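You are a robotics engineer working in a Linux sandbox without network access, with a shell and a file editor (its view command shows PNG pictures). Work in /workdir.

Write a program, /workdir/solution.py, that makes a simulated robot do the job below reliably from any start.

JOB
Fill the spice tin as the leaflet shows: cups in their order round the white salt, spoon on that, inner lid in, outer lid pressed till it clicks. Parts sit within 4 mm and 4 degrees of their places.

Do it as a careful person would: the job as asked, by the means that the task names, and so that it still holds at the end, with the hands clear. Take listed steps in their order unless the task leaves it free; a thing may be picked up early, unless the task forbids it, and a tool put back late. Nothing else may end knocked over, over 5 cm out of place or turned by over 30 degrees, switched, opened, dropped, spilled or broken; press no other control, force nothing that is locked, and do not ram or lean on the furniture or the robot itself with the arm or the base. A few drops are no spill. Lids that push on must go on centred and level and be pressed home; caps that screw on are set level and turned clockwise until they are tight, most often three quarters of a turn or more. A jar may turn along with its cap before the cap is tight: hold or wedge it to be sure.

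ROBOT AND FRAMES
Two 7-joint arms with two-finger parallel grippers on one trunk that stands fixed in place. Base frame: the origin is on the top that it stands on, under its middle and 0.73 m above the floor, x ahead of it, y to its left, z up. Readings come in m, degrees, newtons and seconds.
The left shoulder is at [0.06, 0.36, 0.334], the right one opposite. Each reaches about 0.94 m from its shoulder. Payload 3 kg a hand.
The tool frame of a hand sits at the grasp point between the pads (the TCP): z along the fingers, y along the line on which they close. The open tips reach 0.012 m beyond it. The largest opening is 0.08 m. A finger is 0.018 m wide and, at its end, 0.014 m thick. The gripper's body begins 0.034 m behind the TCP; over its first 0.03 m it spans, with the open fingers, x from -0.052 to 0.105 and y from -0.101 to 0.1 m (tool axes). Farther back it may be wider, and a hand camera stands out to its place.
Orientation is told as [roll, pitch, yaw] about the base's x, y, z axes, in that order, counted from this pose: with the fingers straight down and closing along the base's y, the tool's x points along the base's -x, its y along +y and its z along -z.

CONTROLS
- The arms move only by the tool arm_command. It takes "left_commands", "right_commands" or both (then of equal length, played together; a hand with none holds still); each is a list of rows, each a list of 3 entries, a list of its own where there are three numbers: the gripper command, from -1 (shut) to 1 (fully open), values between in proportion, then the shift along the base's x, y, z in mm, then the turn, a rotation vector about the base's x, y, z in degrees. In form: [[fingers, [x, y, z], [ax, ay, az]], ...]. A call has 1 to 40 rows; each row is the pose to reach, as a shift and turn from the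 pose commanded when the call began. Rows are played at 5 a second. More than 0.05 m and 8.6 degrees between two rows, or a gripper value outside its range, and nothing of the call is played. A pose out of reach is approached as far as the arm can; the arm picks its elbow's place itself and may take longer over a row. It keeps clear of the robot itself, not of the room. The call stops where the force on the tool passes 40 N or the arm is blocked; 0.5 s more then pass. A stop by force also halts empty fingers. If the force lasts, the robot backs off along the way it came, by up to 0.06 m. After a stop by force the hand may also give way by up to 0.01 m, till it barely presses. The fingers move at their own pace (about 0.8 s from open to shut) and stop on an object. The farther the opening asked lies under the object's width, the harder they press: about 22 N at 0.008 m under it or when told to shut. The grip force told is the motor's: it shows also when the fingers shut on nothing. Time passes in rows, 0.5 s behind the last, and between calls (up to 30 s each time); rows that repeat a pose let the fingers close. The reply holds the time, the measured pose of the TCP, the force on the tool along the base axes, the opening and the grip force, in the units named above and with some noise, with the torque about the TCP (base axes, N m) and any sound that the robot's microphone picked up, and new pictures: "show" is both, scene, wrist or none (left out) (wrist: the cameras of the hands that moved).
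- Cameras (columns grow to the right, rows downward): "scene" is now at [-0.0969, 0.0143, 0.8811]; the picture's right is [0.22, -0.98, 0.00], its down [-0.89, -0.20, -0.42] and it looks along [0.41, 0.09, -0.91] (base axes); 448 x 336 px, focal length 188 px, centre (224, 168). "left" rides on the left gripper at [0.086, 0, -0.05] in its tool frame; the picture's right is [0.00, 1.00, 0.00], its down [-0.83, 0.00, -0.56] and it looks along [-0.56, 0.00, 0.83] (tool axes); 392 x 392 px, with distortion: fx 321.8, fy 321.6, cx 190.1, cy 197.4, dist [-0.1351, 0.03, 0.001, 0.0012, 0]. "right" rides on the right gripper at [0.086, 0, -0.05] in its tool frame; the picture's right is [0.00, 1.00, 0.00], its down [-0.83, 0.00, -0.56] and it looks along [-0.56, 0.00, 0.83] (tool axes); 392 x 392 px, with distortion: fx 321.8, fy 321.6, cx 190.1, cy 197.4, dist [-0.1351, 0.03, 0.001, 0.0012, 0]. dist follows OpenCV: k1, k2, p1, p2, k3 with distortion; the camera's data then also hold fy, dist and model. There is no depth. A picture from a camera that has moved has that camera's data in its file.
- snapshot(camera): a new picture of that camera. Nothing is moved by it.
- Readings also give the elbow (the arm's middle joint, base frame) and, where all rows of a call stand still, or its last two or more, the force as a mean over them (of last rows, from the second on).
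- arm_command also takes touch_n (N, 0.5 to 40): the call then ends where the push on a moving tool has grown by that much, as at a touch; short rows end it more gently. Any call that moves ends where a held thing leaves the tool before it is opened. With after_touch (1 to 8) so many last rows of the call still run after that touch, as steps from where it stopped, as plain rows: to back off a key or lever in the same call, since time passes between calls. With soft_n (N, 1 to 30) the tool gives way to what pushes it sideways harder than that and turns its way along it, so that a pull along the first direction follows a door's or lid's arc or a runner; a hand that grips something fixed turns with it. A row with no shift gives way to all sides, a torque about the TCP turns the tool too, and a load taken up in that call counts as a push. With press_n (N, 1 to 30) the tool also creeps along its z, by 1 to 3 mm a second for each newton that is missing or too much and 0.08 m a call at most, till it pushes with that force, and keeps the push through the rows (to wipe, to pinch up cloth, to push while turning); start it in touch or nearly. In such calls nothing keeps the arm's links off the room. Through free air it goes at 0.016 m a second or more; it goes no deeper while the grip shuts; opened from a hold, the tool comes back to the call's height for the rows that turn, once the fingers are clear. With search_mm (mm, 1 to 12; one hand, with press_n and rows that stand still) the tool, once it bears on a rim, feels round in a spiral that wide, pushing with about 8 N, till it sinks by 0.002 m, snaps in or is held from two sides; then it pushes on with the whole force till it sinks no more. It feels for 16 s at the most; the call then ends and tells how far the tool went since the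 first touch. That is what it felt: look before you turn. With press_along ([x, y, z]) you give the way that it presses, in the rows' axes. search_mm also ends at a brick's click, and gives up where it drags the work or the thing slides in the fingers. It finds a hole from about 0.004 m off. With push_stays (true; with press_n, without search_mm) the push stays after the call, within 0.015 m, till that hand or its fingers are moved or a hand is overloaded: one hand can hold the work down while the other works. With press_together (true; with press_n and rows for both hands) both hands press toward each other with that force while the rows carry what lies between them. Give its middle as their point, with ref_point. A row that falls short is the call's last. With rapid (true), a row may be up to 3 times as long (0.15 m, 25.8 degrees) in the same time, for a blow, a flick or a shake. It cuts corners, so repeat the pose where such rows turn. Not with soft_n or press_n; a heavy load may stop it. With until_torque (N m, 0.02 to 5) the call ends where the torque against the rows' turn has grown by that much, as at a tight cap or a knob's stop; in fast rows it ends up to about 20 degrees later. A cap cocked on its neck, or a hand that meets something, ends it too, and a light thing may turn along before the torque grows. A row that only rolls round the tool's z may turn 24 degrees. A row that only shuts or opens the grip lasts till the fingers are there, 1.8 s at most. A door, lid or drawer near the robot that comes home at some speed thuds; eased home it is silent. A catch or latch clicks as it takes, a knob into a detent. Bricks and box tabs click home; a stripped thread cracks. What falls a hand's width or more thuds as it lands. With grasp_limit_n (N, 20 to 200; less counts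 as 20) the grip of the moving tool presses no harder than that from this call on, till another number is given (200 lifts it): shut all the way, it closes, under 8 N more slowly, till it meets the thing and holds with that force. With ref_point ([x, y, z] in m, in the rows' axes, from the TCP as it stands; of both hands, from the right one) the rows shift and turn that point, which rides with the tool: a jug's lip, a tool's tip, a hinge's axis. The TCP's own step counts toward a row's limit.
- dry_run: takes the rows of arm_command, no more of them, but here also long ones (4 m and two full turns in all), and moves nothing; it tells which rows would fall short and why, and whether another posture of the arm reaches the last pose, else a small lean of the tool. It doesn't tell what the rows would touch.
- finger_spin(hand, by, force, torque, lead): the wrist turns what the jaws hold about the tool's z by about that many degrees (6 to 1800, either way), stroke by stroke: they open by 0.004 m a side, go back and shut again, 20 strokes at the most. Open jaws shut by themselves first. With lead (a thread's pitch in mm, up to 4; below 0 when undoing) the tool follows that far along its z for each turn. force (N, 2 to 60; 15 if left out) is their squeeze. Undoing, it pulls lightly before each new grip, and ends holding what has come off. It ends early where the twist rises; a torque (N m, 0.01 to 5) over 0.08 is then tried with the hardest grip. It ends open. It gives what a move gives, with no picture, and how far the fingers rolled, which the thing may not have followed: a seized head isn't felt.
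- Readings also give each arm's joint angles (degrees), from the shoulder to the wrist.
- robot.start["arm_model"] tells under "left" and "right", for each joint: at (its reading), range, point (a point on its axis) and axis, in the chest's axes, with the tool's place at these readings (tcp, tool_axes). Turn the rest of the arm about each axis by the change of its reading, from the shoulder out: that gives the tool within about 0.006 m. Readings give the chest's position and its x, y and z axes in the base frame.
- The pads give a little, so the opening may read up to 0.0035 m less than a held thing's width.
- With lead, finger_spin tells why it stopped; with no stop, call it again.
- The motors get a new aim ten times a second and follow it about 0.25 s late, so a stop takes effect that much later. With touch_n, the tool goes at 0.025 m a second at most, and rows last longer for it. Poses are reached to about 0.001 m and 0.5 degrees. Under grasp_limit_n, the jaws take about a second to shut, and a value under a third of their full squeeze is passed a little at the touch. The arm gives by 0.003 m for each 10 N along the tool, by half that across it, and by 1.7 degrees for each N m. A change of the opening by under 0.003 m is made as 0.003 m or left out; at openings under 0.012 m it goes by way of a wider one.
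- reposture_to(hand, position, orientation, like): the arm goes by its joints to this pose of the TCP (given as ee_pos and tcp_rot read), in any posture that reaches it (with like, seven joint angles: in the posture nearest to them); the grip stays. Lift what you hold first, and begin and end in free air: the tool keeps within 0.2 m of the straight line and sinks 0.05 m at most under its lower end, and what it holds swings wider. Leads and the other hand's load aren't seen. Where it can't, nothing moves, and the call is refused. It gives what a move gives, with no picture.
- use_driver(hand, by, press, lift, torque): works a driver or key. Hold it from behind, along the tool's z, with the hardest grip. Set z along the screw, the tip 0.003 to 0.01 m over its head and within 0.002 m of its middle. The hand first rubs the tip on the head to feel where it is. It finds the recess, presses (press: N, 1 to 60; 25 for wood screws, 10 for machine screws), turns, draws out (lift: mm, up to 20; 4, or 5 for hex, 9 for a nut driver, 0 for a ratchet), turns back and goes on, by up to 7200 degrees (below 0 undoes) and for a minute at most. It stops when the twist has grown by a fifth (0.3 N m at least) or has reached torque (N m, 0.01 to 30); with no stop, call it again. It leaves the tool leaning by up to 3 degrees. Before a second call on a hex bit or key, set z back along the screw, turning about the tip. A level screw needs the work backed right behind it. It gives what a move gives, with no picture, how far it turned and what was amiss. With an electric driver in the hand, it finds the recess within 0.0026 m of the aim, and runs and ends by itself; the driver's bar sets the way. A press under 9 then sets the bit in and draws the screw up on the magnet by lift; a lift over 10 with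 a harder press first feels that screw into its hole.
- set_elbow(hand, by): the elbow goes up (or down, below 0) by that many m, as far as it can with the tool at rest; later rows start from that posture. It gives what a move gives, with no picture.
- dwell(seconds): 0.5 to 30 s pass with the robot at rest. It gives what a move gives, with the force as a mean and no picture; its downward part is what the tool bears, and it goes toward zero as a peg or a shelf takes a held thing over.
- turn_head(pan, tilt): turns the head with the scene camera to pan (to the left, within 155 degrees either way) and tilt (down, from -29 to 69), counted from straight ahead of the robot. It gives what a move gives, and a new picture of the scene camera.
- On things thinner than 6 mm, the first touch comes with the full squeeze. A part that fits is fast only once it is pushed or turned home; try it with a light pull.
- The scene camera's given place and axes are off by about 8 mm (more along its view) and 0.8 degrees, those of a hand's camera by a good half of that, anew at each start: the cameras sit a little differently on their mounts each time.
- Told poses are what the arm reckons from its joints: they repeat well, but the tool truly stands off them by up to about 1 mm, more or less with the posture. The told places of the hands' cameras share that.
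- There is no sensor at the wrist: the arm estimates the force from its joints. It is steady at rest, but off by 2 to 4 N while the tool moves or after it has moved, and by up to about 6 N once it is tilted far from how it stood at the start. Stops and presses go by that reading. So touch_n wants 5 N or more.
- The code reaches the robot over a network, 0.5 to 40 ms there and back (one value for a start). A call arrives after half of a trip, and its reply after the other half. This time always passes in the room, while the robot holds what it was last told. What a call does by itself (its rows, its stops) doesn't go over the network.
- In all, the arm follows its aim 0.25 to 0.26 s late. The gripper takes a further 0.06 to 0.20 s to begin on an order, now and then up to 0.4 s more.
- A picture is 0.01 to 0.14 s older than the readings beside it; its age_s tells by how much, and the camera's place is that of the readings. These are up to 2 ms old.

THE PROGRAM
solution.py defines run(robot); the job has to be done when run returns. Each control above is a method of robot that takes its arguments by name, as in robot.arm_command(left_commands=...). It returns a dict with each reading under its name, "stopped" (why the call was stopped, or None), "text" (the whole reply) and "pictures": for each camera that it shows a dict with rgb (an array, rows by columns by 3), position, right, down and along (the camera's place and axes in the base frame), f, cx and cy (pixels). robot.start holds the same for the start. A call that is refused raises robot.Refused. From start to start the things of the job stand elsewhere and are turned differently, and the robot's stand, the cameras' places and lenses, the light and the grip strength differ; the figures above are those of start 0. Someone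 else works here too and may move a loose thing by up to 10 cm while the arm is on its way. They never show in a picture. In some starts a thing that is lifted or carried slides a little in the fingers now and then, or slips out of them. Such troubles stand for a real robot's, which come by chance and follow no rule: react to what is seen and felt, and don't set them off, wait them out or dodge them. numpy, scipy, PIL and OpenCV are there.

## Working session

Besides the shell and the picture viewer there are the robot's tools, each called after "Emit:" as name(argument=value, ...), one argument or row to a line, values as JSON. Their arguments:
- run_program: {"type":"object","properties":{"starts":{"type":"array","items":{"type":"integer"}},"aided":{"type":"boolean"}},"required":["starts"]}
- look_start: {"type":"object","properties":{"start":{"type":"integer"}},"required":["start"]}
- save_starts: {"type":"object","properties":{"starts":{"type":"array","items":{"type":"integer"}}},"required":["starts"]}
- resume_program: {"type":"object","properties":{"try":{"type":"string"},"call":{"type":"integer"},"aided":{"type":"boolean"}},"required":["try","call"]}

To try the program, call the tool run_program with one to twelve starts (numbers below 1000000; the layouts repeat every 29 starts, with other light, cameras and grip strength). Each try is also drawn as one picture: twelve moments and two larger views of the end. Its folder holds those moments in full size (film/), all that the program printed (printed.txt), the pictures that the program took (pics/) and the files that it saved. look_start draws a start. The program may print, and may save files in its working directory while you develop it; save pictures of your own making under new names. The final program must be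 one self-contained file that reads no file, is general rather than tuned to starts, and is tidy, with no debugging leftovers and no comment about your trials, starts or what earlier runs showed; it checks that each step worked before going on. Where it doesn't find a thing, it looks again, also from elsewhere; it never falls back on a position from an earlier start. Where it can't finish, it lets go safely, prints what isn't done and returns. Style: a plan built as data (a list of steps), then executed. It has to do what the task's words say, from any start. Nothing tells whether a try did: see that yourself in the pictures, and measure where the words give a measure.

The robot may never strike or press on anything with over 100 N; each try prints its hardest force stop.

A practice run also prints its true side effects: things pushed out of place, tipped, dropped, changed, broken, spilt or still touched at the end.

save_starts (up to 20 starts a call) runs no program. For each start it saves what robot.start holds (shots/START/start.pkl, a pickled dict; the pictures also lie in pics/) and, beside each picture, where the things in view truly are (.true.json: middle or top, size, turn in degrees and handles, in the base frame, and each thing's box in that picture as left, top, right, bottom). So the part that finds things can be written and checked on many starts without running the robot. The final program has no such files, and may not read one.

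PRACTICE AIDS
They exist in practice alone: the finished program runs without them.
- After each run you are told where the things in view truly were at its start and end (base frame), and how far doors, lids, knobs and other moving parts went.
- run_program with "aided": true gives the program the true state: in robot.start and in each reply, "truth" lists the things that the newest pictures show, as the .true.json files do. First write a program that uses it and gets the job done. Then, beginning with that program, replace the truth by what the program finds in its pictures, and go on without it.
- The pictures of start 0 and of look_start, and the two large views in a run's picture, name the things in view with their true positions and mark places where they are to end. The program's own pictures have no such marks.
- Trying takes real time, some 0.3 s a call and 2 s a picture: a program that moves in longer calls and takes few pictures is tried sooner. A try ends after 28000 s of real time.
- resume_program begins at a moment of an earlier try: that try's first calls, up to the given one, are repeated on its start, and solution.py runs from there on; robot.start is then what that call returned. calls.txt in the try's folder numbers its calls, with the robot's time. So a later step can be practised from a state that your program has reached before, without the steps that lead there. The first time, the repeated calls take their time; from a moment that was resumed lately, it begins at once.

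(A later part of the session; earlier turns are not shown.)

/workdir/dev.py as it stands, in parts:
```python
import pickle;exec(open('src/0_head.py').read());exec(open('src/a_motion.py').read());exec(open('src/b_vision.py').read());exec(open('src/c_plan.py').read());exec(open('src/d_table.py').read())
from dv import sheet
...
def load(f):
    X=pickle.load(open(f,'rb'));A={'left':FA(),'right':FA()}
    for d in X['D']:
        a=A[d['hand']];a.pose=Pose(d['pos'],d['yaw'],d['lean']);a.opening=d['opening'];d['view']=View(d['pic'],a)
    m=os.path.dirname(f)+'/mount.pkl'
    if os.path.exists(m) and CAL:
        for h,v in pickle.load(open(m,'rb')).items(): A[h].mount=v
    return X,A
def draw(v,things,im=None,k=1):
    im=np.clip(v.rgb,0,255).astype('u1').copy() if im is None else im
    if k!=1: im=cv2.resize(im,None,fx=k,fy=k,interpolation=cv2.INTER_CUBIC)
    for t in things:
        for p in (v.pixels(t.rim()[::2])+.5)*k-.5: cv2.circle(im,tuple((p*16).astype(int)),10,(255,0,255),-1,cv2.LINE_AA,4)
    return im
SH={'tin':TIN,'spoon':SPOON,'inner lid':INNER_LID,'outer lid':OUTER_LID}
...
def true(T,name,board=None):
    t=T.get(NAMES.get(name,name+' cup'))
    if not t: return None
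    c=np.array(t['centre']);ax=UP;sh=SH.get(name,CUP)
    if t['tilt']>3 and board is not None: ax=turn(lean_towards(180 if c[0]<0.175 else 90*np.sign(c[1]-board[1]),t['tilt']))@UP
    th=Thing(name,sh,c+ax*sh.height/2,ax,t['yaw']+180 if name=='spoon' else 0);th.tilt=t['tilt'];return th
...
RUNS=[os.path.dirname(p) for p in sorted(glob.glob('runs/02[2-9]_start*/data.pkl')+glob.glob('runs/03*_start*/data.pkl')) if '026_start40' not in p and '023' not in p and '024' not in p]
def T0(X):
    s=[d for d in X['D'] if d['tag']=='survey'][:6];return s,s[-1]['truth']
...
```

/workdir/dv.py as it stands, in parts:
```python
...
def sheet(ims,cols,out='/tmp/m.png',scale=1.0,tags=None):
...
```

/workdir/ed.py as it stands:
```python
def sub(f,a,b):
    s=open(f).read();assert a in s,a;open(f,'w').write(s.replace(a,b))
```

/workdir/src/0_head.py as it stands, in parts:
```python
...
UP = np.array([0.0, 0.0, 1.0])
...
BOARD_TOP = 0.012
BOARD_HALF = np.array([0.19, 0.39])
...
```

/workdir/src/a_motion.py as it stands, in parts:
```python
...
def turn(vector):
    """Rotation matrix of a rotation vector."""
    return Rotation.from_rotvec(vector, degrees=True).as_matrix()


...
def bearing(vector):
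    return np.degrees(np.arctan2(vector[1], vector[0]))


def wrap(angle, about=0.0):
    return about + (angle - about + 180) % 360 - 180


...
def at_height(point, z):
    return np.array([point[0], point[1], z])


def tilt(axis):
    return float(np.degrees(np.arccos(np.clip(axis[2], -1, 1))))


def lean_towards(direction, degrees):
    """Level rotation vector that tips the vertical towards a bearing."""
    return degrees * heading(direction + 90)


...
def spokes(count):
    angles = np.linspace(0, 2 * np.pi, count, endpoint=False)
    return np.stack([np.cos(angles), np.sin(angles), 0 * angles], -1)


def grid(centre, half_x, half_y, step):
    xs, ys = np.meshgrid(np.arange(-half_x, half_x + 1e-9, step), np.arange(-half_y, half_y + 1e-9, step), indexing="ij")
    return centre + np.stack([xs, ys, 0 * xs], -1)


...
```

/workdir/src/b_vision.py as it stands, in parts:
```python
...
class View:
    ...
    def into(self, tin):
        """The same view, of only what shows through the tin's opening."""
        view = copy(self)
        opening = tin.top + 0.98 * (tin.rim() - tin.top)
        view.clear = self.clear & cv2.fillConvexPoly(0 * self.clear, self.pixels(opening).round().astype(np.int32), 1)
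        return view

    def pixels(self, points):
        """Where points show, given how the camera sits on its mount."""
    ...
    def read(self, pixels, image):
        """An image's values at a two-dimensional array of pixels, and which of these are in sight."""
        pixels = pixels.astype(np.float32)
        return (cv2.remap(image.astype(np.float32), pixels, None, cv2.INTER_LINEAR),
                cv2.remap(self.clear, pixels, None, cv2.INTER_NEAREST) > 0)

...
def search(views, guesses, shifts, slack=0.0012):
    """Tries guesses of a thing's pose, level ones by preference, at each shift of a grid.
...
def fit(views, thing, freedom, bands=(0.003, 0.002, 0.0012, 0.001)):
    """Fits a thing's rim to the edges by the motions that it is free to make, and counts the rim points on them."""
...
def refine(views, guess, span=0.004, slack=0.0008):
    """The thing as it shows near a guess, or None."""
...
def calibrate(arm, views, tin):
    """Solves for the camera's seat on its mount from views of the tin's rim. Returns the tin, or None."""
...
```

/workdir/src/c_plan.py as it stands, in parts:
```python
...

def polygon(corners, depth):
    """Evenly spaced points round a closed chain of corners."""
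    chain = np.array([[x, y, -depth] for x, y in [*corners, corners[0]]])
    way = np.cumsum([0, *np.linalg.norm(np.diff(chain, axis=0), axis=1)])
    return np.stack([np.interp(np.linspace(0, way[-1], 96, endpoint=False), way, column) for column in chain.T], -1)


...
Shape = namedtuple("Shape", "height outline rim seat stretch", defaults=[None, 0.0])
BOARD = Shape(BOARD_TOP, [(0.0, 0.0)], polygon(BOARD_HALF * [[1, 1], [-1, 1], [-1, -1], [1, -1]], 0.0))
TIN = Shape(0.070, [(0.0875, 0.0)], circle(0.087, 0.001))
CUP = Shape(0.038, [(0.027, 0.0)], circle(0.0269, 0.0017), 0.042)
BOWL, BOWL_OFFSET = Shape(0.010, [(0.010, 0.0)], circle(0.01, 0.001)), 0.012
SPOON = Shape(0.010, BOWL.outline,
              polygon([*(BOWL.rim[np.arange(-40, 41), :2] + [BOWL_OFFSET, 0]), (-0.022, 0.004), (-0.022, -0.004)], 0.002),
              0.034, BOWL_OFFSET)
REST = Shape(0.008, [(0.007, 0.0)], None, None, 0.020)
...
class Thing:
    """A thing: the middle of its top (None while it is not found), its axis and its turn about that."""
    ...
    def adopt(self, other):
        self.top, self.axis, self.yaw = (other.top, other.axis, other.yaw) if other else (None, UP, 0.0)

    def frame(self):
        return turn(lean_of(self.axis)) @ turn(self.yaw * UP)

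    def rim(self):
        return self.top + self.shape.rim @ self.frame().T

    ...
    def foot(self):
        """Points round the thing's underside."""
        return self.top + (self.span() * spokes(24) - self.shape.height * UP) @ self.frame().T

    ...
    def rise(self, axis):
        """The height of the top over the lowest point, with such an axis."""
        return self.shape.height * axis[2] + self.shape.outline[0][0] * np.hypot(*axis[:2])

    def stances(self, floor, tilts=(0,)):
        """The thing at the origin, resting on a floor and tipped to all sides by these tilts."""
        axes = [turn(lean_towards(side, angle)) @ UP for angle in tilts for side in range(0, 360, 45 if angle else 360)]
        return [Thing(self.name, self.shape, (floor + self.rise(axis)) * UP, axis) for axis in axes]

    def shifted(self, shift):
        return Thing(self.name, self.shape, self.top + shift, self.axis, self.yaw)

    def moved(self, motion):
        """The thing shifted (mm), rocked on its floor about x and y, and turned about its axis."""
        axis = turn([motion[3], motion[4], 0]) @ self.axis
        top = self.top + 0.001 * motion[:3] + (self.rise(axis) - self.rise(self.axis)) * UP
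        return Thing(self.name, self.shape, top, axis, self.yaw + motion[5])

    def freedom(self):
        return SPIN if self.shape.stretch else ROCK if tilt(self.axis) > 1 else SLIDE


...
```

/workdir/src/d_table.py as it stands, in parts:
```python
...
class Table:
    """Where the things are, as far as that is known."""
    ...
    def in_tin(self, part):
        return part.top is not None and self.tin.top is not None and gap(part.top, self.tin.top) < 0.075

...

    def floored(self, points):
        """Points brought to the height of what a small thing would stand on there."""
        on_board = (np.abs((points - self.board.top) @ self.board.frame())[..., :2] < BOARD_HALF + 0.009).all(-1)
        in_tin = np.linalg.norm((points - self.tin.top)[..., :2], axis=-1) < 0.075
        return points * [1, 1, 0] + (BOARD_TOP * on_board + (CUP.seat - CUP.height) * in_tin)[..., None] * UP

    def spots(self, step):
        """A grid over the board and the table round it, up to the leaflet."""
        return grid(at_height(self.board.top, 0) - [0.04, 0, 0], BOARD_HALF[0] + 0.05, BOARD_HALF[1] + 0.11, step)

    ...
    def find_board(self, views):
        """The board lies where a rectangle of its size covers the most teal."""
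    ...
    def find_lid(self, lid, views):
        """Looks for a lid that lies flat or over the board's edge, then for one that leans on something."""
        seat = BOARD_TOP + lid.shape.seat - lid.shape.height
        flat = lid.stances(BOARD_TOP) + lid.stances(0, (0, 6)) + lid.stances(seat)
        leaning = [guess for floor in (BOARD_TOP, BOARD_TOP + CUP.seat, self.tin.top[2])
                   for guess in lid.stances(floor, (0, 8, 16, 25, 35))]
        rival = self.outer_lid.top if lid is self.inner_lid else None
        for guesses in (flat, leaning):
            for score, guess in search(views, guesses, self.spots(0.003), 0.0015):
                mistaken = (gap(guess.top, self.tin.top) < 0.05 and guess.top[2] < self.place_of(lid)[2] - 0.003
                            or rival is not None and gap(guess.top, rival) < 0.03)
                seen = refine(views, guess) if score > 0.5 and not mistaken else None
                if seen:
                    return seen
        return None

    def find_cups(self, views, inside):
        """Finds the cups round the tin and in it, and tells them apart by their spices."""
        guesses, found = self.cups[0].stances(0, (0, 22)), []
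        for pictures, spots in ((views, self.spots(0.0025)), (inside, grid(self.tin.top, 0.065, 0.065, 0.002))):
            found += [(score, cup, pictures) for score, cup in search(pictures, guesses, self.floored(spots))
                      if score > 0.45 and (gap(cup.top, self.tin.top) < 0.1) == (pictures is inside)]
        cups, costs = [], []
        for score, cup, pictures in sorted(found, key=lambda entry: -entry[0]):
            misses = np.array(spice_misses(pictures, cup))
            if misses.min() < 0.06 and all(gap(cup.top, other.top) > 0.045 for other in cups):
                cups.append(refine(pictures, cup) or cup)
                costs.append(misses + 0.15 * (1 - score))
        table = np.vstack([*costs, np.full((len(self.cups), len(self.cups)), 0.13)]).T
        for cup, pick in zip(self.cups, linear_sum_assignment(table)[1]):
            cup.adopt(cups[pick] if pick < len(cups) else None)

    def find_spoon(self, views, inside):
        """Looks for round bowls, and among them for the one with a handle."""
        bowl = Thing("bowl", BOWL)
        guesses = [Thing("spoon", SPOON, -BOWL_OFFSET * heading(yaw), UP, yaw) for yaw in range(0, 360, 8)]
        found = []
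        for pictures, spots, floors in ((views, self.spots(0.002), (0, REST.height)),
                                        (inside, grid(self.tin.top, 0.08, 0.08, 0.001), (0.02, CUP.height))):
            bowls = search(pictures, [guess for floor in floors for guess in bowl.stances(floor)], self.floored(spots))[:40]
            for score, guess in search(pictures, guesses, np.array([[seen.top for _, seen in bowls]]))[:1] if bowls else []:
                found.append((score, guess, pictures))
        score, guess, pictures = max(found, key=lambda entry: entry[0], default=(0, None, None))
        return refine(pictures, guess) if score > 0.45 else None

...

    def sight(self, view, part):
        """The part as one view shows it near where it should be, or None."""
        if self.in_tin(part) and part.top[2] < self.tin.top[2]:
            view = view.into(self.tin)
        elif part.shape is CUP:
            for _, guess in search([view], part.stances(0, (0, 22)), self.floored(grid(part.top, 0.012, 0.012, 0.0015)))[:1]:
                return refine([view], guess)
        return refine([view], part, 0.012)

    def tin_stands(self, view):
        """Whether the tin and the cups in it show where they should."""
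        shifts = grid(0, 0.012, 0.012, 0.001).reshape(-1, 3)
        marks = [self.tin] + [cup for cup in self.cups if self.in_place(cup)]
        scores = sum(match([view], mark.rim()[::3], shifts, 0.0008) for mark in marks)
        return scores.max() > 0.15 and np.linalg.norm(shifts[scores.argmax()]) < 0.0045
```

View /tmp/o.png

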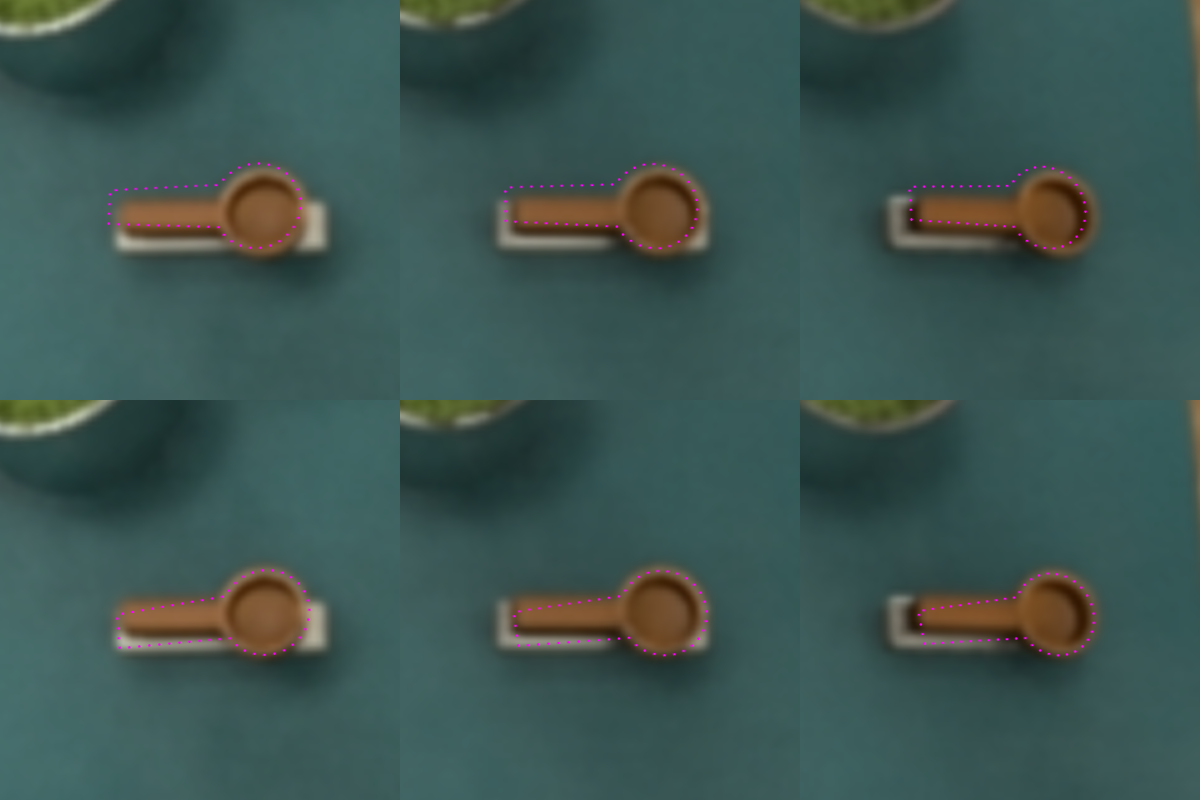

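```bash
cd /workdir; cat > p1.py <<'E'
from ed import sub
f='src/d_table.py'
s=open(f).read()
a=s.index('    def sight(self');b=s.index('    def tin_stands')
s=s[:a]+'''    def sight(self, views, part):
        """The part as the views show it near where it should be, or None."""
        guesses = [part]
        if part.shape is SPOON:
            guesses = [part.moved(np.array([0, 0, 0, 0, 0, turned])) for turned in range(-12, 13, 4)]
        elif not self.in_tin(part):
            guesses = self.stances(part) + guesses * (tilt(part.axis) > 7.5)
        if self.in_tin(part) and part.top[2] < self.tin.top[2]:
            views = [view.into(self.tin) for view in views]
        for _, guess in search(views, guesses, grid(0, 0.012, 0.012, 0.001), 0.0008)[:1]:
            return refine(views, guess)
        return None

'''+s[b:]
s=s.replace('''    def spots(self, step):''','''    def stances(self, part):
        """The ways in which a part can stand about where it is: on the board, over its edge or on the table."""
        local = ((part.top - self.board.top) @ self.board.frame())[:2]
        side = np.argmax(np.abs(local) - BOARD_HALF)
        beyond, span = abs(local[side]) - BOARD_HALF[side], part.span()
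        slope = np.degrees(np.arctan2(BOARD_TOP, span + max(beyond - 0.012, 0)))
        tipped = turn(lean_towards(self.board.yaw + bearing(local * np.eye(2)[side]), slope)) @ UP
        ways = [(BOARD_TOP, UP, beyond < 0.015), (0, tipped, -0.015 < beyond < span + 0.025), (0, UP, beyond > span - 0.01)]
        return [Thing(part.name, part.shape, at_height(part.top, floor + part.rise(axis)), axis)
                for floor, axis, possible in ways if possible]

    def spots(self, step):''')
s=s.replace("seen = refine(views, guess) if score > 0.5 and not mistaken else None","seen = self.sight(views, guess) if score > 0.5 and not mistaken else None")
s=s.replace("cups.append(refine(pictures, cup) or cup)","cups.append(self.sight(pictures, cup) or cup)")
s=s.replace("return refine(pictures, guess) if score > 0.45 else None","return self.sight(pictures, guess) if score > 0.45 else None")
open(f,'w').write(s)
sub('src/c_plan.py',"ROCK if tilt(self.axis) > 1 else","ROCK if tilt(self.axis) > 7.5 else")
E
python3 p1.py; cat > v14.py <<'E'
from dev import *
from multiprocessing import Pool
import sys
def one(r):
    X,A=load(r+'/data.pkl');S,T=T0(X);V=[d['view'] for d in S]
    tb=Table();tb.find_board(V);b=tb.board.top;rng=np.random.default_rng(1);out=[]
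    tins={}
    for h in A:
        C=[d for d in X['D'] if d['tag']=='calib' and d['hand']==h]
        if C:
            t=true(C[-1]['truth'],'tin');A[h].mount=np.zeros(6);c=calibrate(A[h],[d['view'] for d in C],t);tins[h]=c.top-t.top
    for d in X['D']:
        if d['tag'] in('confirm','near','again') and d['name']!='tin' and (len(sys.argv)<2 or sys.argv[1] in d['name']) and d['hand'] in tins:
            t=true(d['truth'],d['name'],b);tb.tin.adopt(true(d['truth'],'tin').shifted(tins[d['hand']]))
            g=t.shifted(np.append(rng.normal(0,.002,2),0));g.yaw+=rng.normal(0,5)*(t.name=='spoon')
            if t.shape is CUP and not tb.in_tin(t) and t.tilt>3 and rng.random()<.5: g.axis=UP;g.top[2]=0.038
            s=tb.sight([d['view']],g)
            kind=(d['name'] if d['name'] in SH else 'cup',d['tag'],'in' if tb.in_tin(t) else 'tilt' if t.tilt>3 else 'out')
            if s is None: out.append((kind,None,r,d['n']))
            else: out.append((kind,[*((s.top-t.top-tins[d['hand']])*1000),np.degrees(np.arccos(np.clip(s.axis@t.axis,-1,1))),wrap(s.yaw-t.yaw)],r,d['n']))
    return out
R=sum(Pool(2).map(one,RUNS),[]);pickle.dump(R,open('/tmp/R.pkl','wb'))
np.set_printoptions(precision=1)
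for k in sorted({x[0] for x in R}):
    E=np.array([x[1] for x in R if x[0]==k and x[1]]);none=[(x[2][5:],x[3]) for x in R if x[0]==k and not x[1]]
    print(k,len(E),'none',none[:5],len(none))
    if len(E): print('    mean',E.mean(0),'sd',E.std(0),'max',abs(E).max(0),[(x[2][5:],x[3]) for x in R if x[0]==k and x[1] and (np.abs(x[1][:3]).max()>3.5 or abs(x[1][4])>3)][:6])
E
time OMP_NUM_THREADS=1 python3 v14.py
```

```text
('cup', 'again', 'in') 182 none [] 0
    mean [-0.7 -0.2  0.   0.   0. ] sd [0.7 0.6 0.  0.  0. ] max [4.4 3.1 0.  0.  0. ] [('027_start16', 265)]
('cup', 'again', 'out') 72 none [] 0
    mean [-0.9 -0.3  0.   0.   0. ] sd [0.6 0.6 0.  0.  0. ] max [2.4 1.8 0.  0.  0. ] []
('cup', 'confirm', 'out') 239 none [] 0
    mean [-0.9 -0.2 -0.   0.2  0. ] sd [0.5 0.5 0.4 2.2 0. ] max [ 2.5  2.1  4.5 24.3  0. ] [('025_start38', 81), ('027_start41', 182)]
('cup', 'confirm', 'tilt') 28 none [] 0
    mean [-0.1 -0.8 -1.9  8.6  0. ] sd [ 2.7  2.2  3.3 10.   0. ] max [ 8.4  7.9  7.4 27.   0. ] [('022_start8', 58), ('025_start29', 290), ('025_start32', 177), ('025_start33', 147), ('025_start34', 104), ('026_start42', 46)]
('cup', 'near', 'out') 122 none [] 0
    mean [-1.  -0.4  0.   0.   0. ] sd [0.5 0.6 0.  0.  0. ] max [2.5 1.9 0.  0.  0. ] []
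('cup', 'near', 'tilt') 16 none [] 0
    mean [-0.6 -0.2 -1.   6.2  0. ] sd [2.1 1.  2.8 8.6 0. ] max [ 5.2  3.1  7.1 26.   0. ] [('026_start49', 53), ('026_start66', 221), ('027_start16', 68), ('027_start46', 234)]
('inner lid', 'again', 'in') 22 none [] 0
    mean [-1.   0.3  0.   0.   0. ] sd [0.7 0.6 0.  0.  0. ] max [3.1 1.7 0.  0.  0. ] []
('inner lid', 'confirm', 'out') 22 none [] 0
    mean [-0.9  0.  -0.5  0.   0. ] sd [0.4 0.5 0.  0.  0. ] max [1.7 1.1 0.5 0.  0. ] []
('inner lid', 'near', 'out') 12 none [] 0
    mean [-1.1  0.1 -0.5  0.   0. ] sd [0.4 0.5 0.  0.  0. ] max [1.9 1.  0.5 0.  0. ] []
('outer lid', 'again', 'in') 21 none [] 0
    mean [-0.1  0.2  0.   0.   0. ] sd [0.4 0.5 0.  0.  0. ] max [0.9 1.7 0.  0.  0. ] []
('outer lid', 'again', 'out') 3 none [] 0
    mean [-0.2 -0.6 -0.5  0.   0. ] sd [0.1 0.3 0.  0.  0. ] max [0.3 0.8 0.5 0.  0. ] []
('outer lid', 'confirm', 'in') 1 none [] 0
    mean [-0.9 -0.5  0.   0.   0. ] sd [0. 0. 0. 0. 0.] max [0.9 0.5 0.  0.  0. ] []
('outer lid', 'confirm', 'out') 21 none [] 0
    mean [-0.3 -0.2 -0.5  0.   0. ] sd [0.5 0.9 0.  0.  0. ] max [1.2 1.7 0.5 0.  0. ] []
('outer lid', 'confirm', 'tilt') 3 none [] 0
    mean [2.3 0.8 1.7 3.  0. ] sd [0.3 4.3 0.7 2.1 0. ] max [2.7 6.8 2.6 6.  0. ] [('025_start33', 336)]
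('outer lid', 'near', 'out') 10 none [('027_start16', 357)] 1
    mean [ 0.   0.  -0.5  0.   0. ] sd [0.5 1.  0.  0.  0. ] max [0.9 1.7 0.5 0.  0. ] []
('outer lid', 'near', 'tilt') 1 none [] 0
    mean [ 2.1 -1.9  1.2  1.5  0. ] sd [0. 0. 0. 0. 0.] max [2.1 1.9 1.2 1.5 0. ] []
('spoon', 'again', 'in') 24 none [] 0
    mean [-0.   0.4  0.   0.   1.6] sd [0.7 1.  0.  0.  1.2] max [1.3 2.1 0.  0.  3.7] [('025_start39', 296), ('026_start43', 267)]
('spoon', 'again', 'out') 22 none [] 0
    mean [-0.7 -0.2  0.   0.  -0.9] sd [0.6 0.5 0.  0.  2.2] max [1.7 1.1 0.  0.  4.2] [('025_start35', 332), ('025_start36', 266), ('026_start41', 233), ('026_start43', 248), ('026_start49', 254)]
('spoon', 'confirm', 'in') 3 none [] 0
    mean [-0.5  0.9  0.   0.   2.5] sd [0.6 0.1 0.  0.  1.3] max [1.2 1.1 0.  0.  4.3] [('027_start18', 292)]
('spoon', 'confirm', 'out') 44 none [] 0
    mean [-0.8 -0.2  0.   0.  -0.5] sd [0.9 0.7 0.  0.  1.5] max [2.6 1.6 0.  0.  2.9] []
('spoon', 'confirm', 'tilt') 2 none [] 0
    mean [-0.9 -1.7  0.   0.  -0.8] sd [0.1 0.2 0.  0.  0.3] max [1.  1.8 0.  0.  1. ] []
('spoon', 'near', 'in') 3 none [] 0
    mean [-1.  -0.3  0.   0.   1.5] sd [0.1 0.3 0.  0.  0.5] max [1.1 0.7 0.  0.  1.9] []
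('spoon', 'near', 'out') 24 none [] 0
    mean [-1.4 -0.6  0.   0.  -1.4] sd [1.  0.6 0.  0.  2.7] max [3.  1.5 0.  0.  6.3] [('026_start41', 222), ('026_start43', 237), ('026_start49', 243), ('026_start66', 261), ('027_start1', 226), ('027_start16', 276)]
real	0m43.934s
user	1m20.156s
sys	0m1.970s
```

```bash
cd /workdir; cat > p2.py <<'E'
from ed import sub
f='src/c_plan.py'
sub(f,'''def polygon(corners, depth):
    """Evenly spaced points round a closed chain of corners."""
    chain = np.array([[x, y, -depth] for x, y in [*corners, corners[0]]])''','''def polygon(corners):
    """Evenly spaced points round a closed chain of corners."""
    chain = np.array([*corners, corners[0]])''')
sub(f,"polygon(BOARD_HALF * [[1, 1], [-1, 1], [-1, -1], [1, -1]], 0.0))","polygon(np.sign(spokes(8)[1::2]) * [*BOARD_HALF, 0]))")
sub(f,'''SPOON = Shape(0.010, BOWL.outline,
              polygon([*(BOWL.rim[np.arange(-40, 41), :2] + [BOWL_OFFSET, 0]), (-0.022, 0.004), (-0.022, -0.004)], 0.002),
              0.034, BOWL_OFFSET)''','''HANDLE = [(0.001, 0.004, -0.003), (-0.022, 0.004, -0.003), (-0.022, -0.004, -0.003), (0.001, -0.004, -0.003)]
SPOON = Shape(0.010, BOWL.outline, polygon([*(BOWL.rim[np.arange(-40, 41)] + [BOWL_OFFSET, 0, 0]), *HANDLE]),
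              0.034, BOWL_OFFSET)''')
E
python3 p2.py;  OMP_NUM_THREADS=1 python3 v14.py spoon; cat > v15.py <<'E'
from dev import *
import sys
ims=[];tags=[]
for a in sys.argv[1:]:
    r,n=a.split(':');X,A=load('runs/'+r+'/data.pkl');S,T=T0(X);V=[d['view'] for d in S]
    tb=Table();tb.find_board(V);b=tb.board.top
    d=[d for d in X['D'] if d['n']==int(n)][0];t=true(d['truth'],d['name'],b);tb.tin.adopt(true(d['truth'],'tin'))
    v=d['view'];s=tb.sight([v],t)
    print(a,d['tag'],d['name'],'true',t.top*1000,t.tilt,'seen',None if s is None else (s.top*1000,round(tilt(s.axis)),round(bearing(s.axis))),'board',b*1000)
    if t.shape is not SPOON:
      for g in tb.stances(t):
        for sc,q in search([v],[g],grid(0,.012,.012,.001),.0008)[:1]:
            f,sh=fit([v],q,q.freedom());print('    ',q.top*1000,round(tilt(q.axis)),round(sc,2),'fit',f.top*1000,round(tilt(f.axis)),round(sh,2))
    k=2 if t.shape in(CUP,) else 4 if t.shape is SPOON else 1
    im=draw(v,[s] if s else [],k=k);x,y=(v.pixels(t.top)*k).astype(int)
    ims.append(cv2.copyMakeBorder(im,200,200,200,200,0)[y:y+400,x:x+400]);tags.append(a)
sheet(ims,4,'/tmp/o.png',tags=tags)
E
OMP_NUM_THREADS=1 python3 v15.py 022_start8:58 025_start32:177 025_start33:147 025_start34:104 026_start42:46 026_start49:53 026_start66:221 025_start38:81 027_start41:182 025_start33:336 027_start16:357 027_start16:265
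```

```text
('spoon', 'again', 'in') 24 none [] 0
    mean [-0.4  0.6  0.   0.   0.6] sd [0.6 0.8 0.  0.  0.6] max [1.3 2.5 0.  0.  2.4] []
('spoon', 'again', 'out') 22 none [] 0
    mean [-0.8 -0.3  0.   0.  -0.8] sd [0.5 0.5 0.  0.  1.1] max [1.9 1.1 0.  0.  2.3] []
('spoon', 'confirm', 'in') 3 none [] 0
    mean [-1.   0.8  0.   0.   0.4] sd [0.3 0.6 0.  0.  0.3] max [1.4 1.3 0.  0.  0.8] []
('spoon', 'confirm', 'out') 44 none [] 0
    mean [-0.6 -0.1  0.   0.  -0.1] sd [0.7 0.6 0.  0.  0.8] max [2.1 1.4 0.  0.  2.3] []
('spoon', 'confirm', 'tilt') 2 none [] 0
    mean [-1.5 -2.1  0.   0.  -0.3] sd [0.1 0.2 0.  0.  0.6] max [1.6 2.3 0.  0.  0.9] []
('spoon', 'near', 'in') 3 none [] 0
    mean [-1.2  0.2  0.   0.   0.5] sd [0.2 0.3 0.  0.  0.3] max [1.4 0.6 0.  0.  0.9] []
('spoon', 'near', 'out') 24 none [] 0
    mean [-1.1 -0.3  0.   0.  -0.2] sd [0.7 0.6 0.  0.  0.7] max [2.4 1.6 0.  0.  1.8] []
022_start8:58 confirm salt true [485.   500.92  43.35] 15 seen (array([477.63, 498.14,  43.78]), 17, 93) board [353.46  81.61  12.  ]
     [478.   497.92  43.79] 15 0.66 fit [477.55 497.97  44.13] 17 0.8
     [479.   495.92  38.  ] 0 0.48 fit [479.18 494.27  38.  ] 0 0.73
025_start32:177 confirm fennel true [377.   488.63  44.93] 27 seen (array([377.94, 487.52,  44.89]), 27, 89) board [355.35  81.3   12.  ]
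     [378.   486.63  45.02] 20 0.48 fit [377.82 487.01  46.08] 27 0.79
     [378.   481.63  38.  ] 0 0.51 fit [376.47 480.63  38.  ] 0 0.64
025_start33:147 confirm fennel true [140.58 166.    44.49] 23 seen (array([145.06, 164.6 ,  38.  ]), 0, 0) board [ 352.42 -118.93   12.  ]
     [141.58 165.    44.59] 18 0.81 fit [139.56 165.81  46.09] 27 0.86
     [144.58 165.    38.  ] 0 0.85 fit [145.06 164.6   38.  ] 0 0.75
025_start34:104 confirm turmeric true [141.27 156.    45.36] 24 seen (array([145.7 , 155.53,  38.  ]), 0, 0) board [352.62  80.9   12.  ]
     [141.27 156.    44.52] 18 0.87 fit [140.48 155.76  45.12] 21 0.92
     [144.27 155.    38.  ] 0 0.91 fit [145.7  155.53  38.  ] 0 0.84
026_start42:46 confirm turmeric true [139.88 121.    44.62] 22 seen (array([144.81, 120.42,  38.  ]), 0, 0) board [351.75  80.94  12.  ]
     [139.88 122.    44.5 ] 18 0.85 fit [139.15 121.06  45.33] 22 0.89
     [143.88 121.    38.  ] 0 0.89 fit [144.81 120.42  38.  ] 0 0.82
026_start49:53 near salt true [140.67 172.    45.08] 26 seen (array([143.33, 172.02,  38.  ]), 0, 0) board [ 348.97 -115.58   12.  ]
     [141.67 172.    44.78] 19 0.82 fit [139.35 172.16  46.01] 26 0.96
     [144.67 171.    38.  ] 0 0.83 fit [143.33 172.02  38.  ] 0 0.71
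026_start66:221 near turmeric true [139.88 255.    44.62] 22 seen (array([145.4 , 256.74,  38.  ]), 0, 0) board [354.5   81.21  12.  ]
     [141.88 256.    44.2 ] 17 0.8 fit [139.95 255.13  45.22] 21 0.77
     [143.88 257.    38.  ] 0 0.89 fit [145.4  256.74  38.  ] 0 0.64
025_start38:81 confirm turmeric true [149. 141.  50.] 0 seen (array([147.02, 141.4 ,  45.56]), 23, 135) board [337.67  -9.95  12.  ]
     [149. 140.  50.] 0 0.84 fit [148.5  140.52  50.  ] 0 0.69
     [147.   140.    45.69] 24 0.88 fit [147.02 141.4   45.56] 23 0.91
027_start41:182 confirm cumin true [158. 166.  50.] 0 seen (array([158.14, 166.55,  50.  ]), 0, 0) board [ 346.75 -114.84   12.  ]
     [159. 167.  50.] 0 0.86 fit [158.14 166.55  50.  ] 0 0.72
     [156.   166.    45.69] 24 0.85 fit [157.18 168.74  45.72] 24 0.86
025_start33:336 confirm outer lid true [ 225.   -496.93   46.4 ] 6 seen (array([ 227.45, -490.3 ,   49.  ]), 0, 0) board [ 352.42 -118.93   12.  ]
     [ 227.   -489.93   49.  ] 0 0.72 fit [ 227.45 -490.3    49.  ] 0 0.5
     [ 227.   -498.93   48.58] 7 0.68 fit [ 226.55 -499.65   48.58] 7 0.59
027_start16:357 near outer lid true [ 399.  -419.    49.5] 0 seen None board [ 338.26 -139.21   12.  ]
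     [ 403. -431.   49.] 0 0.62 fit [ 399.44 -429.78   49.  ] 0 0.17
027_start16:265 again fennel true [ 277. -140.   54.] 0 seen (array([ 275.96, -139.64,   54.  ]), 0, 0) board [ 338.26 -139.21   12.  ]
     [ 281. -140.   50.] 0 0.66 fit [ 282.65 -139.65   50.  ] 0 0.4
```

View /tmp/o.png

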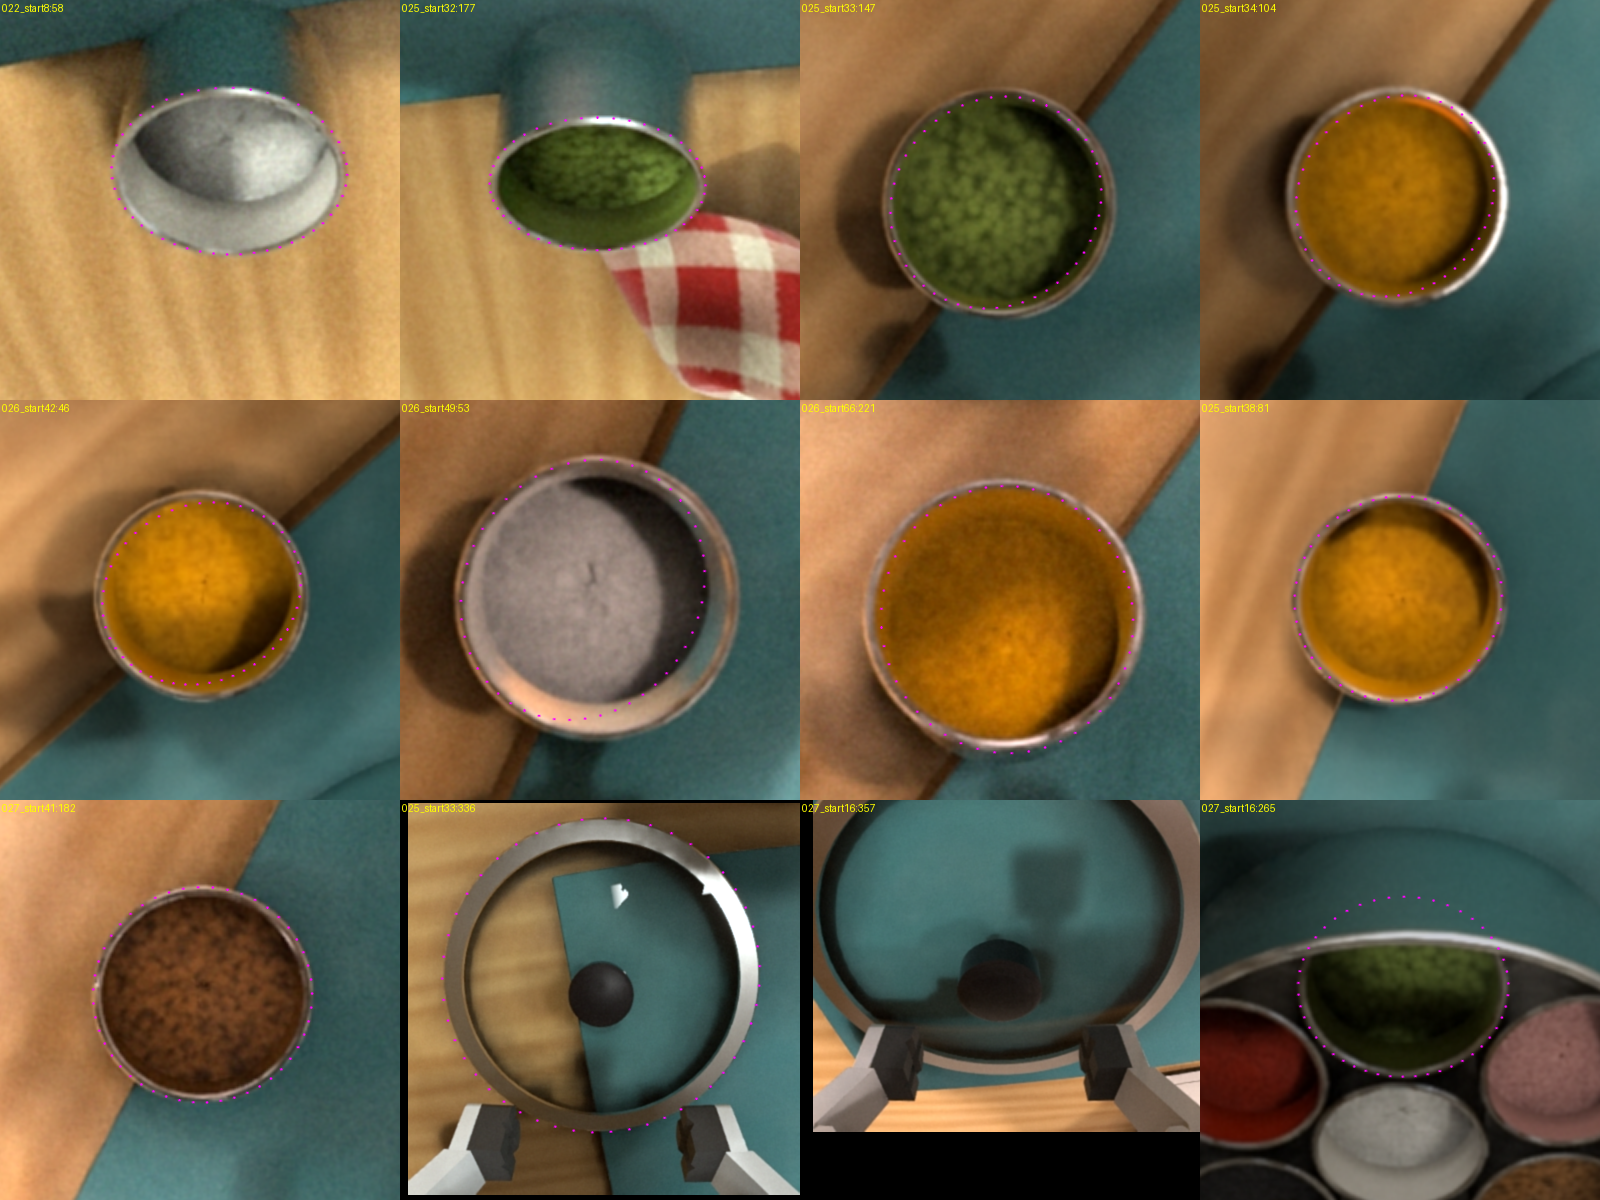

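```bash
cd /workdir; cat > p3.py <<'E'
from ed import sub
f='src/d_table.py'
s=open(f).read()
a=s.index('    def floored(self');b=s.index('    def spots(self')
s=s[:a]+'''    def inset(self, points):
        """How far each point lies inside the board's edge."""
        return (BOARD_HALF - np.abs((points - self.board.top) @ self.board.frame())[..., :2]).min(-1)

    def floored(self, points):
        """Points brought to the height of what a small thing would stand on there."""
        in_tin = np.linalg.norm((points - self.tin.top)[..., :2], axis=-1) < 0.075
        floors = BOARD_TOP * (self.inset(points) > -0.009) + (CUP.seat - CUP.height) * in_tin
        return points * [1, 1, 0] + floors[..., None] * UP

    def stances(self, part):
        """The ways in which a part may stand about where it is: on the board, on the table or over the edge."""
        borne = self.inset(part.top + part.span() * spokes(48)) > -0.005
        ways = part.stances(BOARD_TOP) + part.stances(0) * (not borne.all())
        if 0 < borne.mean() < 1:
            slope = np.degrees(np.arctan2(BOARD_TOP, part.span() * (1 + max(0, np.cos(np.pi * borne.mean())))))
            axis = turn(lean_towards(bearing(-spokes(48)[borne].mean(0)), slope)) @ UP
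            ways.append(Thing(part.name, part.shape, part.rise(axis) * UP, axis))
        return [way.shifted(at_height(part.top, 0)) for way in ways]

    def can_stand(self, part):
        """Whether a part neither sinks into the board nor floats beside it."""
        inset, heights = self.inset(part.foot()), part.foot()[:, 2]
        sinks = ((inset > 0.005) & (heights < BOARD_TOP - 0.003)).any()
        return not sinks and (heights.min() < 0.002 or (inset > -0.005).mean() >= 0.5)

'''+s[b:]
a=s.index('    def sight(self');b=s.index('    def tin_stands')
s=s[:a]+'''    def sight(self, views, part):
        """The part as the views show it near where it should be, or None."""
        if self.in_tin(part) and part.top[2] < self.tin.top[2]:
            views = [view.into(self.tin) for view in views]
        shifts = grid(0, 0.012, 0.012, 0.001)
        if part.shape is SPOON:
            found = search(views, [part.moved(turned * SPIN[2]) for turned in range(-12, 13, 4)], shifts, 0.0008)
        else:
            found = [(score, guess) for way in self.stances(part) for score, guess in search(views, [way], shifts, 0.0008)[:1]
                     if self.can_stand(guess) and not self.in_tin(part)]
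            if not found or tilt(part.axis) > 7.5 and self.inset(part.top) > 0.01 or part.foot()[:, 2].min() > 0.02:
                found += search(views, [part], shifts, 0.0008)
        return refine(views, max(found, key=lambda entry: entry[0])[1]) if found else None

'''+s[b:]
open(f,'w').write(s)
E
python3 p3.py;  OMP_NUM_THREADS=1 python3 v14.py | grep -A1 "tilt\|'cup', 'confirm\|outer"; python3 - <<'E'
import json,glob
for s in range(0,29):
    T={}
    for f in glob.glob(f'shots/{s}/pics/*.true.json'):
        j=json.load(open(f));j=j['things'] if isinstance(j,dict) and 'things' in j else j
        for t in j: T[t['name']]=t
    if s==0: print(list(T))
    b=T.get('teal styling board');tw=[t for n,t in T.items() if 'towel' in n]
    if b and tw: print(s,b['centre'],b['size'],b['yaw'],'|',[round(x-y,3) for x,y in zip(tw[0]['centre'],b['centre'])],tw[0]['size'],tw[0]['yaw'])
E
```

```text
('cup', 'confirm', 'out') 239 none [] 0
    mean [-0.8 -0.2  0.   0.   0. ] sd [0.5 0.5 0.  0.  0. ] max [2.5 2.  0.  0.  0. ] []
('cup', 'confirm', 'tilt') 28 none [] 0
    mean [-1.2 -0.8  0.2  3.6  0. ] sd [1.7 2.  1.7 4.7 0. ] max [ 8.5  7.9  6.6 22.   0. ] [('022_start8', 58), ('025_start29', 290), ('025_start32', 177), ('025_start37', 372)]
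--
('cup', 'near', 'tilt') 16 none [] 0
    mean [-1.5 -0.6  0.4  2.5  0. ] sd [1.2 1.9 0.6 2.6 0. ] max [ 5.1  7.5  1.5 10.2  0. ] [('026_start43', 68), ('027_start16', 68)]
--
('outer lid', 'again', 'in') 21 none [] 0
    mean [-0.1  0.2  0.   0.   0. ] sd [0.4 0.5 0.  0.  0. ] max [0.9 1.7 0.  0.  0. ] []
('outer lid', 'again', 'out') 3 none [] 0
    mean [-0.2 -0.6 -0.5  0.   0. ] sd [0.1 0.3 0.  0.  0. ] max [0.3 0.8 0.5 0.  0. ] []
('outer lid', 'confirm', 'in') 1 none [] 0
    mean [-0.9 -0.5  0.   0.   0. ] sd [0. 0. 0. 0. 0.] max [0.9 0.5 0.  0.  0. ] []
('outer lid', 'confirm', 'out') 21 none [] 0
    mean [-0.3 -0.2 -0.5  0.   0. ] sd [0.5 0.9 0.  0.  0. ] max [1.2 1.7 0.5 0.  0. ] []
('outer lid', 'confirm', 'tilt') 3 none [] 0
    mean [-0.2  0.2 -0.6  2.4  0. ] sd [0.3 0.4 0.4 0.3 0. ] max [0.5 0.5 1.1 2.7 0. ] []
('outer lid', 'near', 'out') 10 none [('027_start16', 357)] 1
    mean [ 0.   0.  -0.5  0.   0. ] sd [0.5 1.  0.  0.  0. ] max [0.9 1.7 0.5 0.  0. ] []
('outer lid', 'near', 'tilt') 1 none [] 0
    mean [ 0.  -1.1  0.5  2.   0. ] sd [0. 0. 0. 0. 0.] max [0.  1.1 0.5 2.  0. ] []
--
('spoon', 'confirm', 'tilt') 2 none [] 0
    mean [-1.5 -2.1  0.   0.  -0.3] sd [0.1 0.1 0.  0.  0.5] max [1.6 2.2 0.  0.  0.7] []
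['spice tin', 'salt cup', 'turmeric cup', 'nigella cup', 'chilli cup', 'rock salt cup', 'cumin cup', 'inner lid', 'glass-topped lid', 'red towel']Traceback (most recent call last):
  File "<stdin>", line 9, in <module>
KeyError: 'size'
```

```bash
cd /workdir; for r in runs/027_start1 runs/027_start16 runs/027_start41 runs/026_start43; do grep -n -B3 -A2 "press_n" $r/spy.txt | cut -c1-330 | sed 's/E=.*\] / /'; echo; done
```

```text
355-355 arm_command right {} t=541.8 [0.3455, -0.1205, 0.128] [0.0, 28.0, 40.0] o=0.0311 F=[-2.7, -0.3, -3.4]  
356-356 arm_command right {'touch_n': 6} t=543.7 [0.3455, -0.1209, 0.1157] [0.0, 28.0, 39.9] o=0.0311 F=[-2.9, 0.8, -1.4]  
357-357 arm_command right {'touch_n': 6} t=546.8 [0.3457, -0.1207, 0.1041] [0.0, 28.0, 40.0] o=0.0311 F=[-1.8, -0.4, 0.1]  
358:358 arm_command right {'press_n': 12, 'press_along': [0, 0, -1]} t=549.4 [0.3463, -0.1202, 0.104] [0.0, 28.0, 40.0] o=0.0311 F=[-3.4, -1.7, 9.8]  
359:359 arm_command right {'press_n': 20, 'press_along': [0, 0, -1]} t=551.9 [0.3464, -0.1203, 0.1029] [0.0, 28.0, 40.0] o=0.0311 F=[-6.5, -1.9, 17.9]  heard: snap
360-360 arm_command right {} t=554.0 [0.3464, -0.1204, 0.1029] [0.0, 28.0, 40.0] o=0.0463 F=[-1.4, -0.3, -0.8]  
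361-361 arm_command right {} t=555.4 [0.3724, -0.099, 0.1733] [0.0, 27.9, 40.0] o=0.0463 F=[-1.6, 0.1, -0.6]  

365-365 arm_command right {} t=573.7 [0.3329, -0.14, 0.1252] [0.3, -0.5, 39.1] o=0.0311 F=[0.5, -0.3, -0.8]  
366-366 arm_command right {'touch_n': 6} t=575.6 [0.3327, -0.14, 0.1121] [0.4, -0.5, 39.2] o=0.0311 F=[0.0, 1.0, 0.3]  
367-367 arm_command right {'touch_n': 6} t=578.7 [0.3328, -0.14, 0.1012] [0.3, -0.4, 39.2] o=0.0311 F=[-0.3, -0.6, 2.2]  
368:368 arm_command right {'press_n': 12, 'press_along': [0, 0, -1]} t=581.2 [0.3332, -0.1398, 0.1008] [0.2, -0.5, 39.2] o=0.0311 F=[-3.9, -2.0, 13.1]  
369:369 arm_command right {'press_n': 20, 'press_along': [0, 0, -1]} t=583.7 [0.3334, -0.1398, 0.1001] [0.3, -0.7, 39.3] o=0.0311 F=[-5.9, -4.3, 17.6]  heard: snap
370-370 arm_command right {} t=586.3 [0.333, -0.14, 0.1001] [0.3, -0.7, 39.4] o=0.0462 F=[-0.8, -0.3, 1.9]  
371-371 arm_command right {} t=587.6 [0.3328, -0.1403, 0.1801] [0.5, -0.5, 39.0] o=0.0462 F=[1.8, 0.5, 1.5]  

313-313 snapshot right {'camera': 'right'} t=None None None o=None F=None E=None J=None taken
314-314 arm_command right {} t=494.7 [0.341, -0.1178, 0.1282] [-0.2, 34.9, 40.5] o=0.0314 F=[0.7, 0.8, 0.9]  
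315-315 arm_command right {'touch_n': 6} t=496.2 [0.3419, -0.1171, 0.1257] [-0.3, 35.1, 40.4] o=0.0314 F=[1.5, 1.4, -2.0]  stopped in row 5 (right hand): the force on the tool changed by as much as was asked; the commanded pose now lies on the row's line, as fa
316:316 arm_command right {'press_n': 12, 'press_along': [0, 0, -1]} t=498.7 [0.3436, -0.1153, 0.1178] [-0.3, 35.1, 40.9] o=0.0314 F=[6.4, 4.1, 5.3]  
317:317 arm_command right {'press_n': 20, 'press_along': [0, 0, -1]} t=501.3 [0.3391, -0.1191, 0.1029] [-0.2, 35.1, 41.0] o=0.0314 F=[-10.1, -6.7, 18.2]  heard: snap
318-318 arm_command right {} t=503.9 [0.339, -0.1193, 0.1028] [-0.2, 35.0, 41.0] o=0.0462 F=[-1.6, 1.4, 3.2]  
319-319 arm_command right {} t=505.2 [0.3714, -0.0897, 0.1704] [-0.2, 35.0, 41.0] o=0.0462 F=[-1.9, 0.7, 0.4]  

308-308 arm_command left {} t=494.3 [0.3528, 0.0419, 0.1257] [0.4, 0.0, -47.8] o=0.0316 F=[-0.5, -0.2, -2.9]  
309-309 arm_command left {'touch_n': 6} t=496.2 [0.3526, 0.0417, 0.1127] [0.3, 0.0, -47.8] o=0.0316 F=[-1.6, -1.5, -2.4]  
310-310 arm_command left {'touch_n': 6} t=499.4 [0.3526, 0.0414, 0.1021] [0.3, 0.0, -47.8] o=0.0316 F=[-1.6, 0.0, -1.1]  
311:311 arm_command left {'press_n': 12, 'press_along': [0, 0, -1]} t=501.9 [0.3531, 0.0407, 0.1019] [0.3, -0.2, -47.8] o=0.0316 F=[-1.8, 0.9, 10.9]  
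312:312 arm_command left {'press_n': 20, 'press_along': [0, 0, -1]} t=504.4 [0.353, 0.041, 0.1007] [0.3, -0.3, -47.8] o=0.0316 F=[-4.0, 6.3, 19.4]  heard: snap
313-313 arm_command left {} t=506.6 [0.3527, 0.0417, 0.1009] [0.3, -0.2, -47.8] o=0.0456 F=[-1.0, -0.5, -0.8]  
314-314 arm_command left {} t=507.9 [0.3525, 0.0415, 0.1779] [0.3, -0.3, -47.7] o=0.0456 F=[-1.4, -0.3, -1.1]  
```

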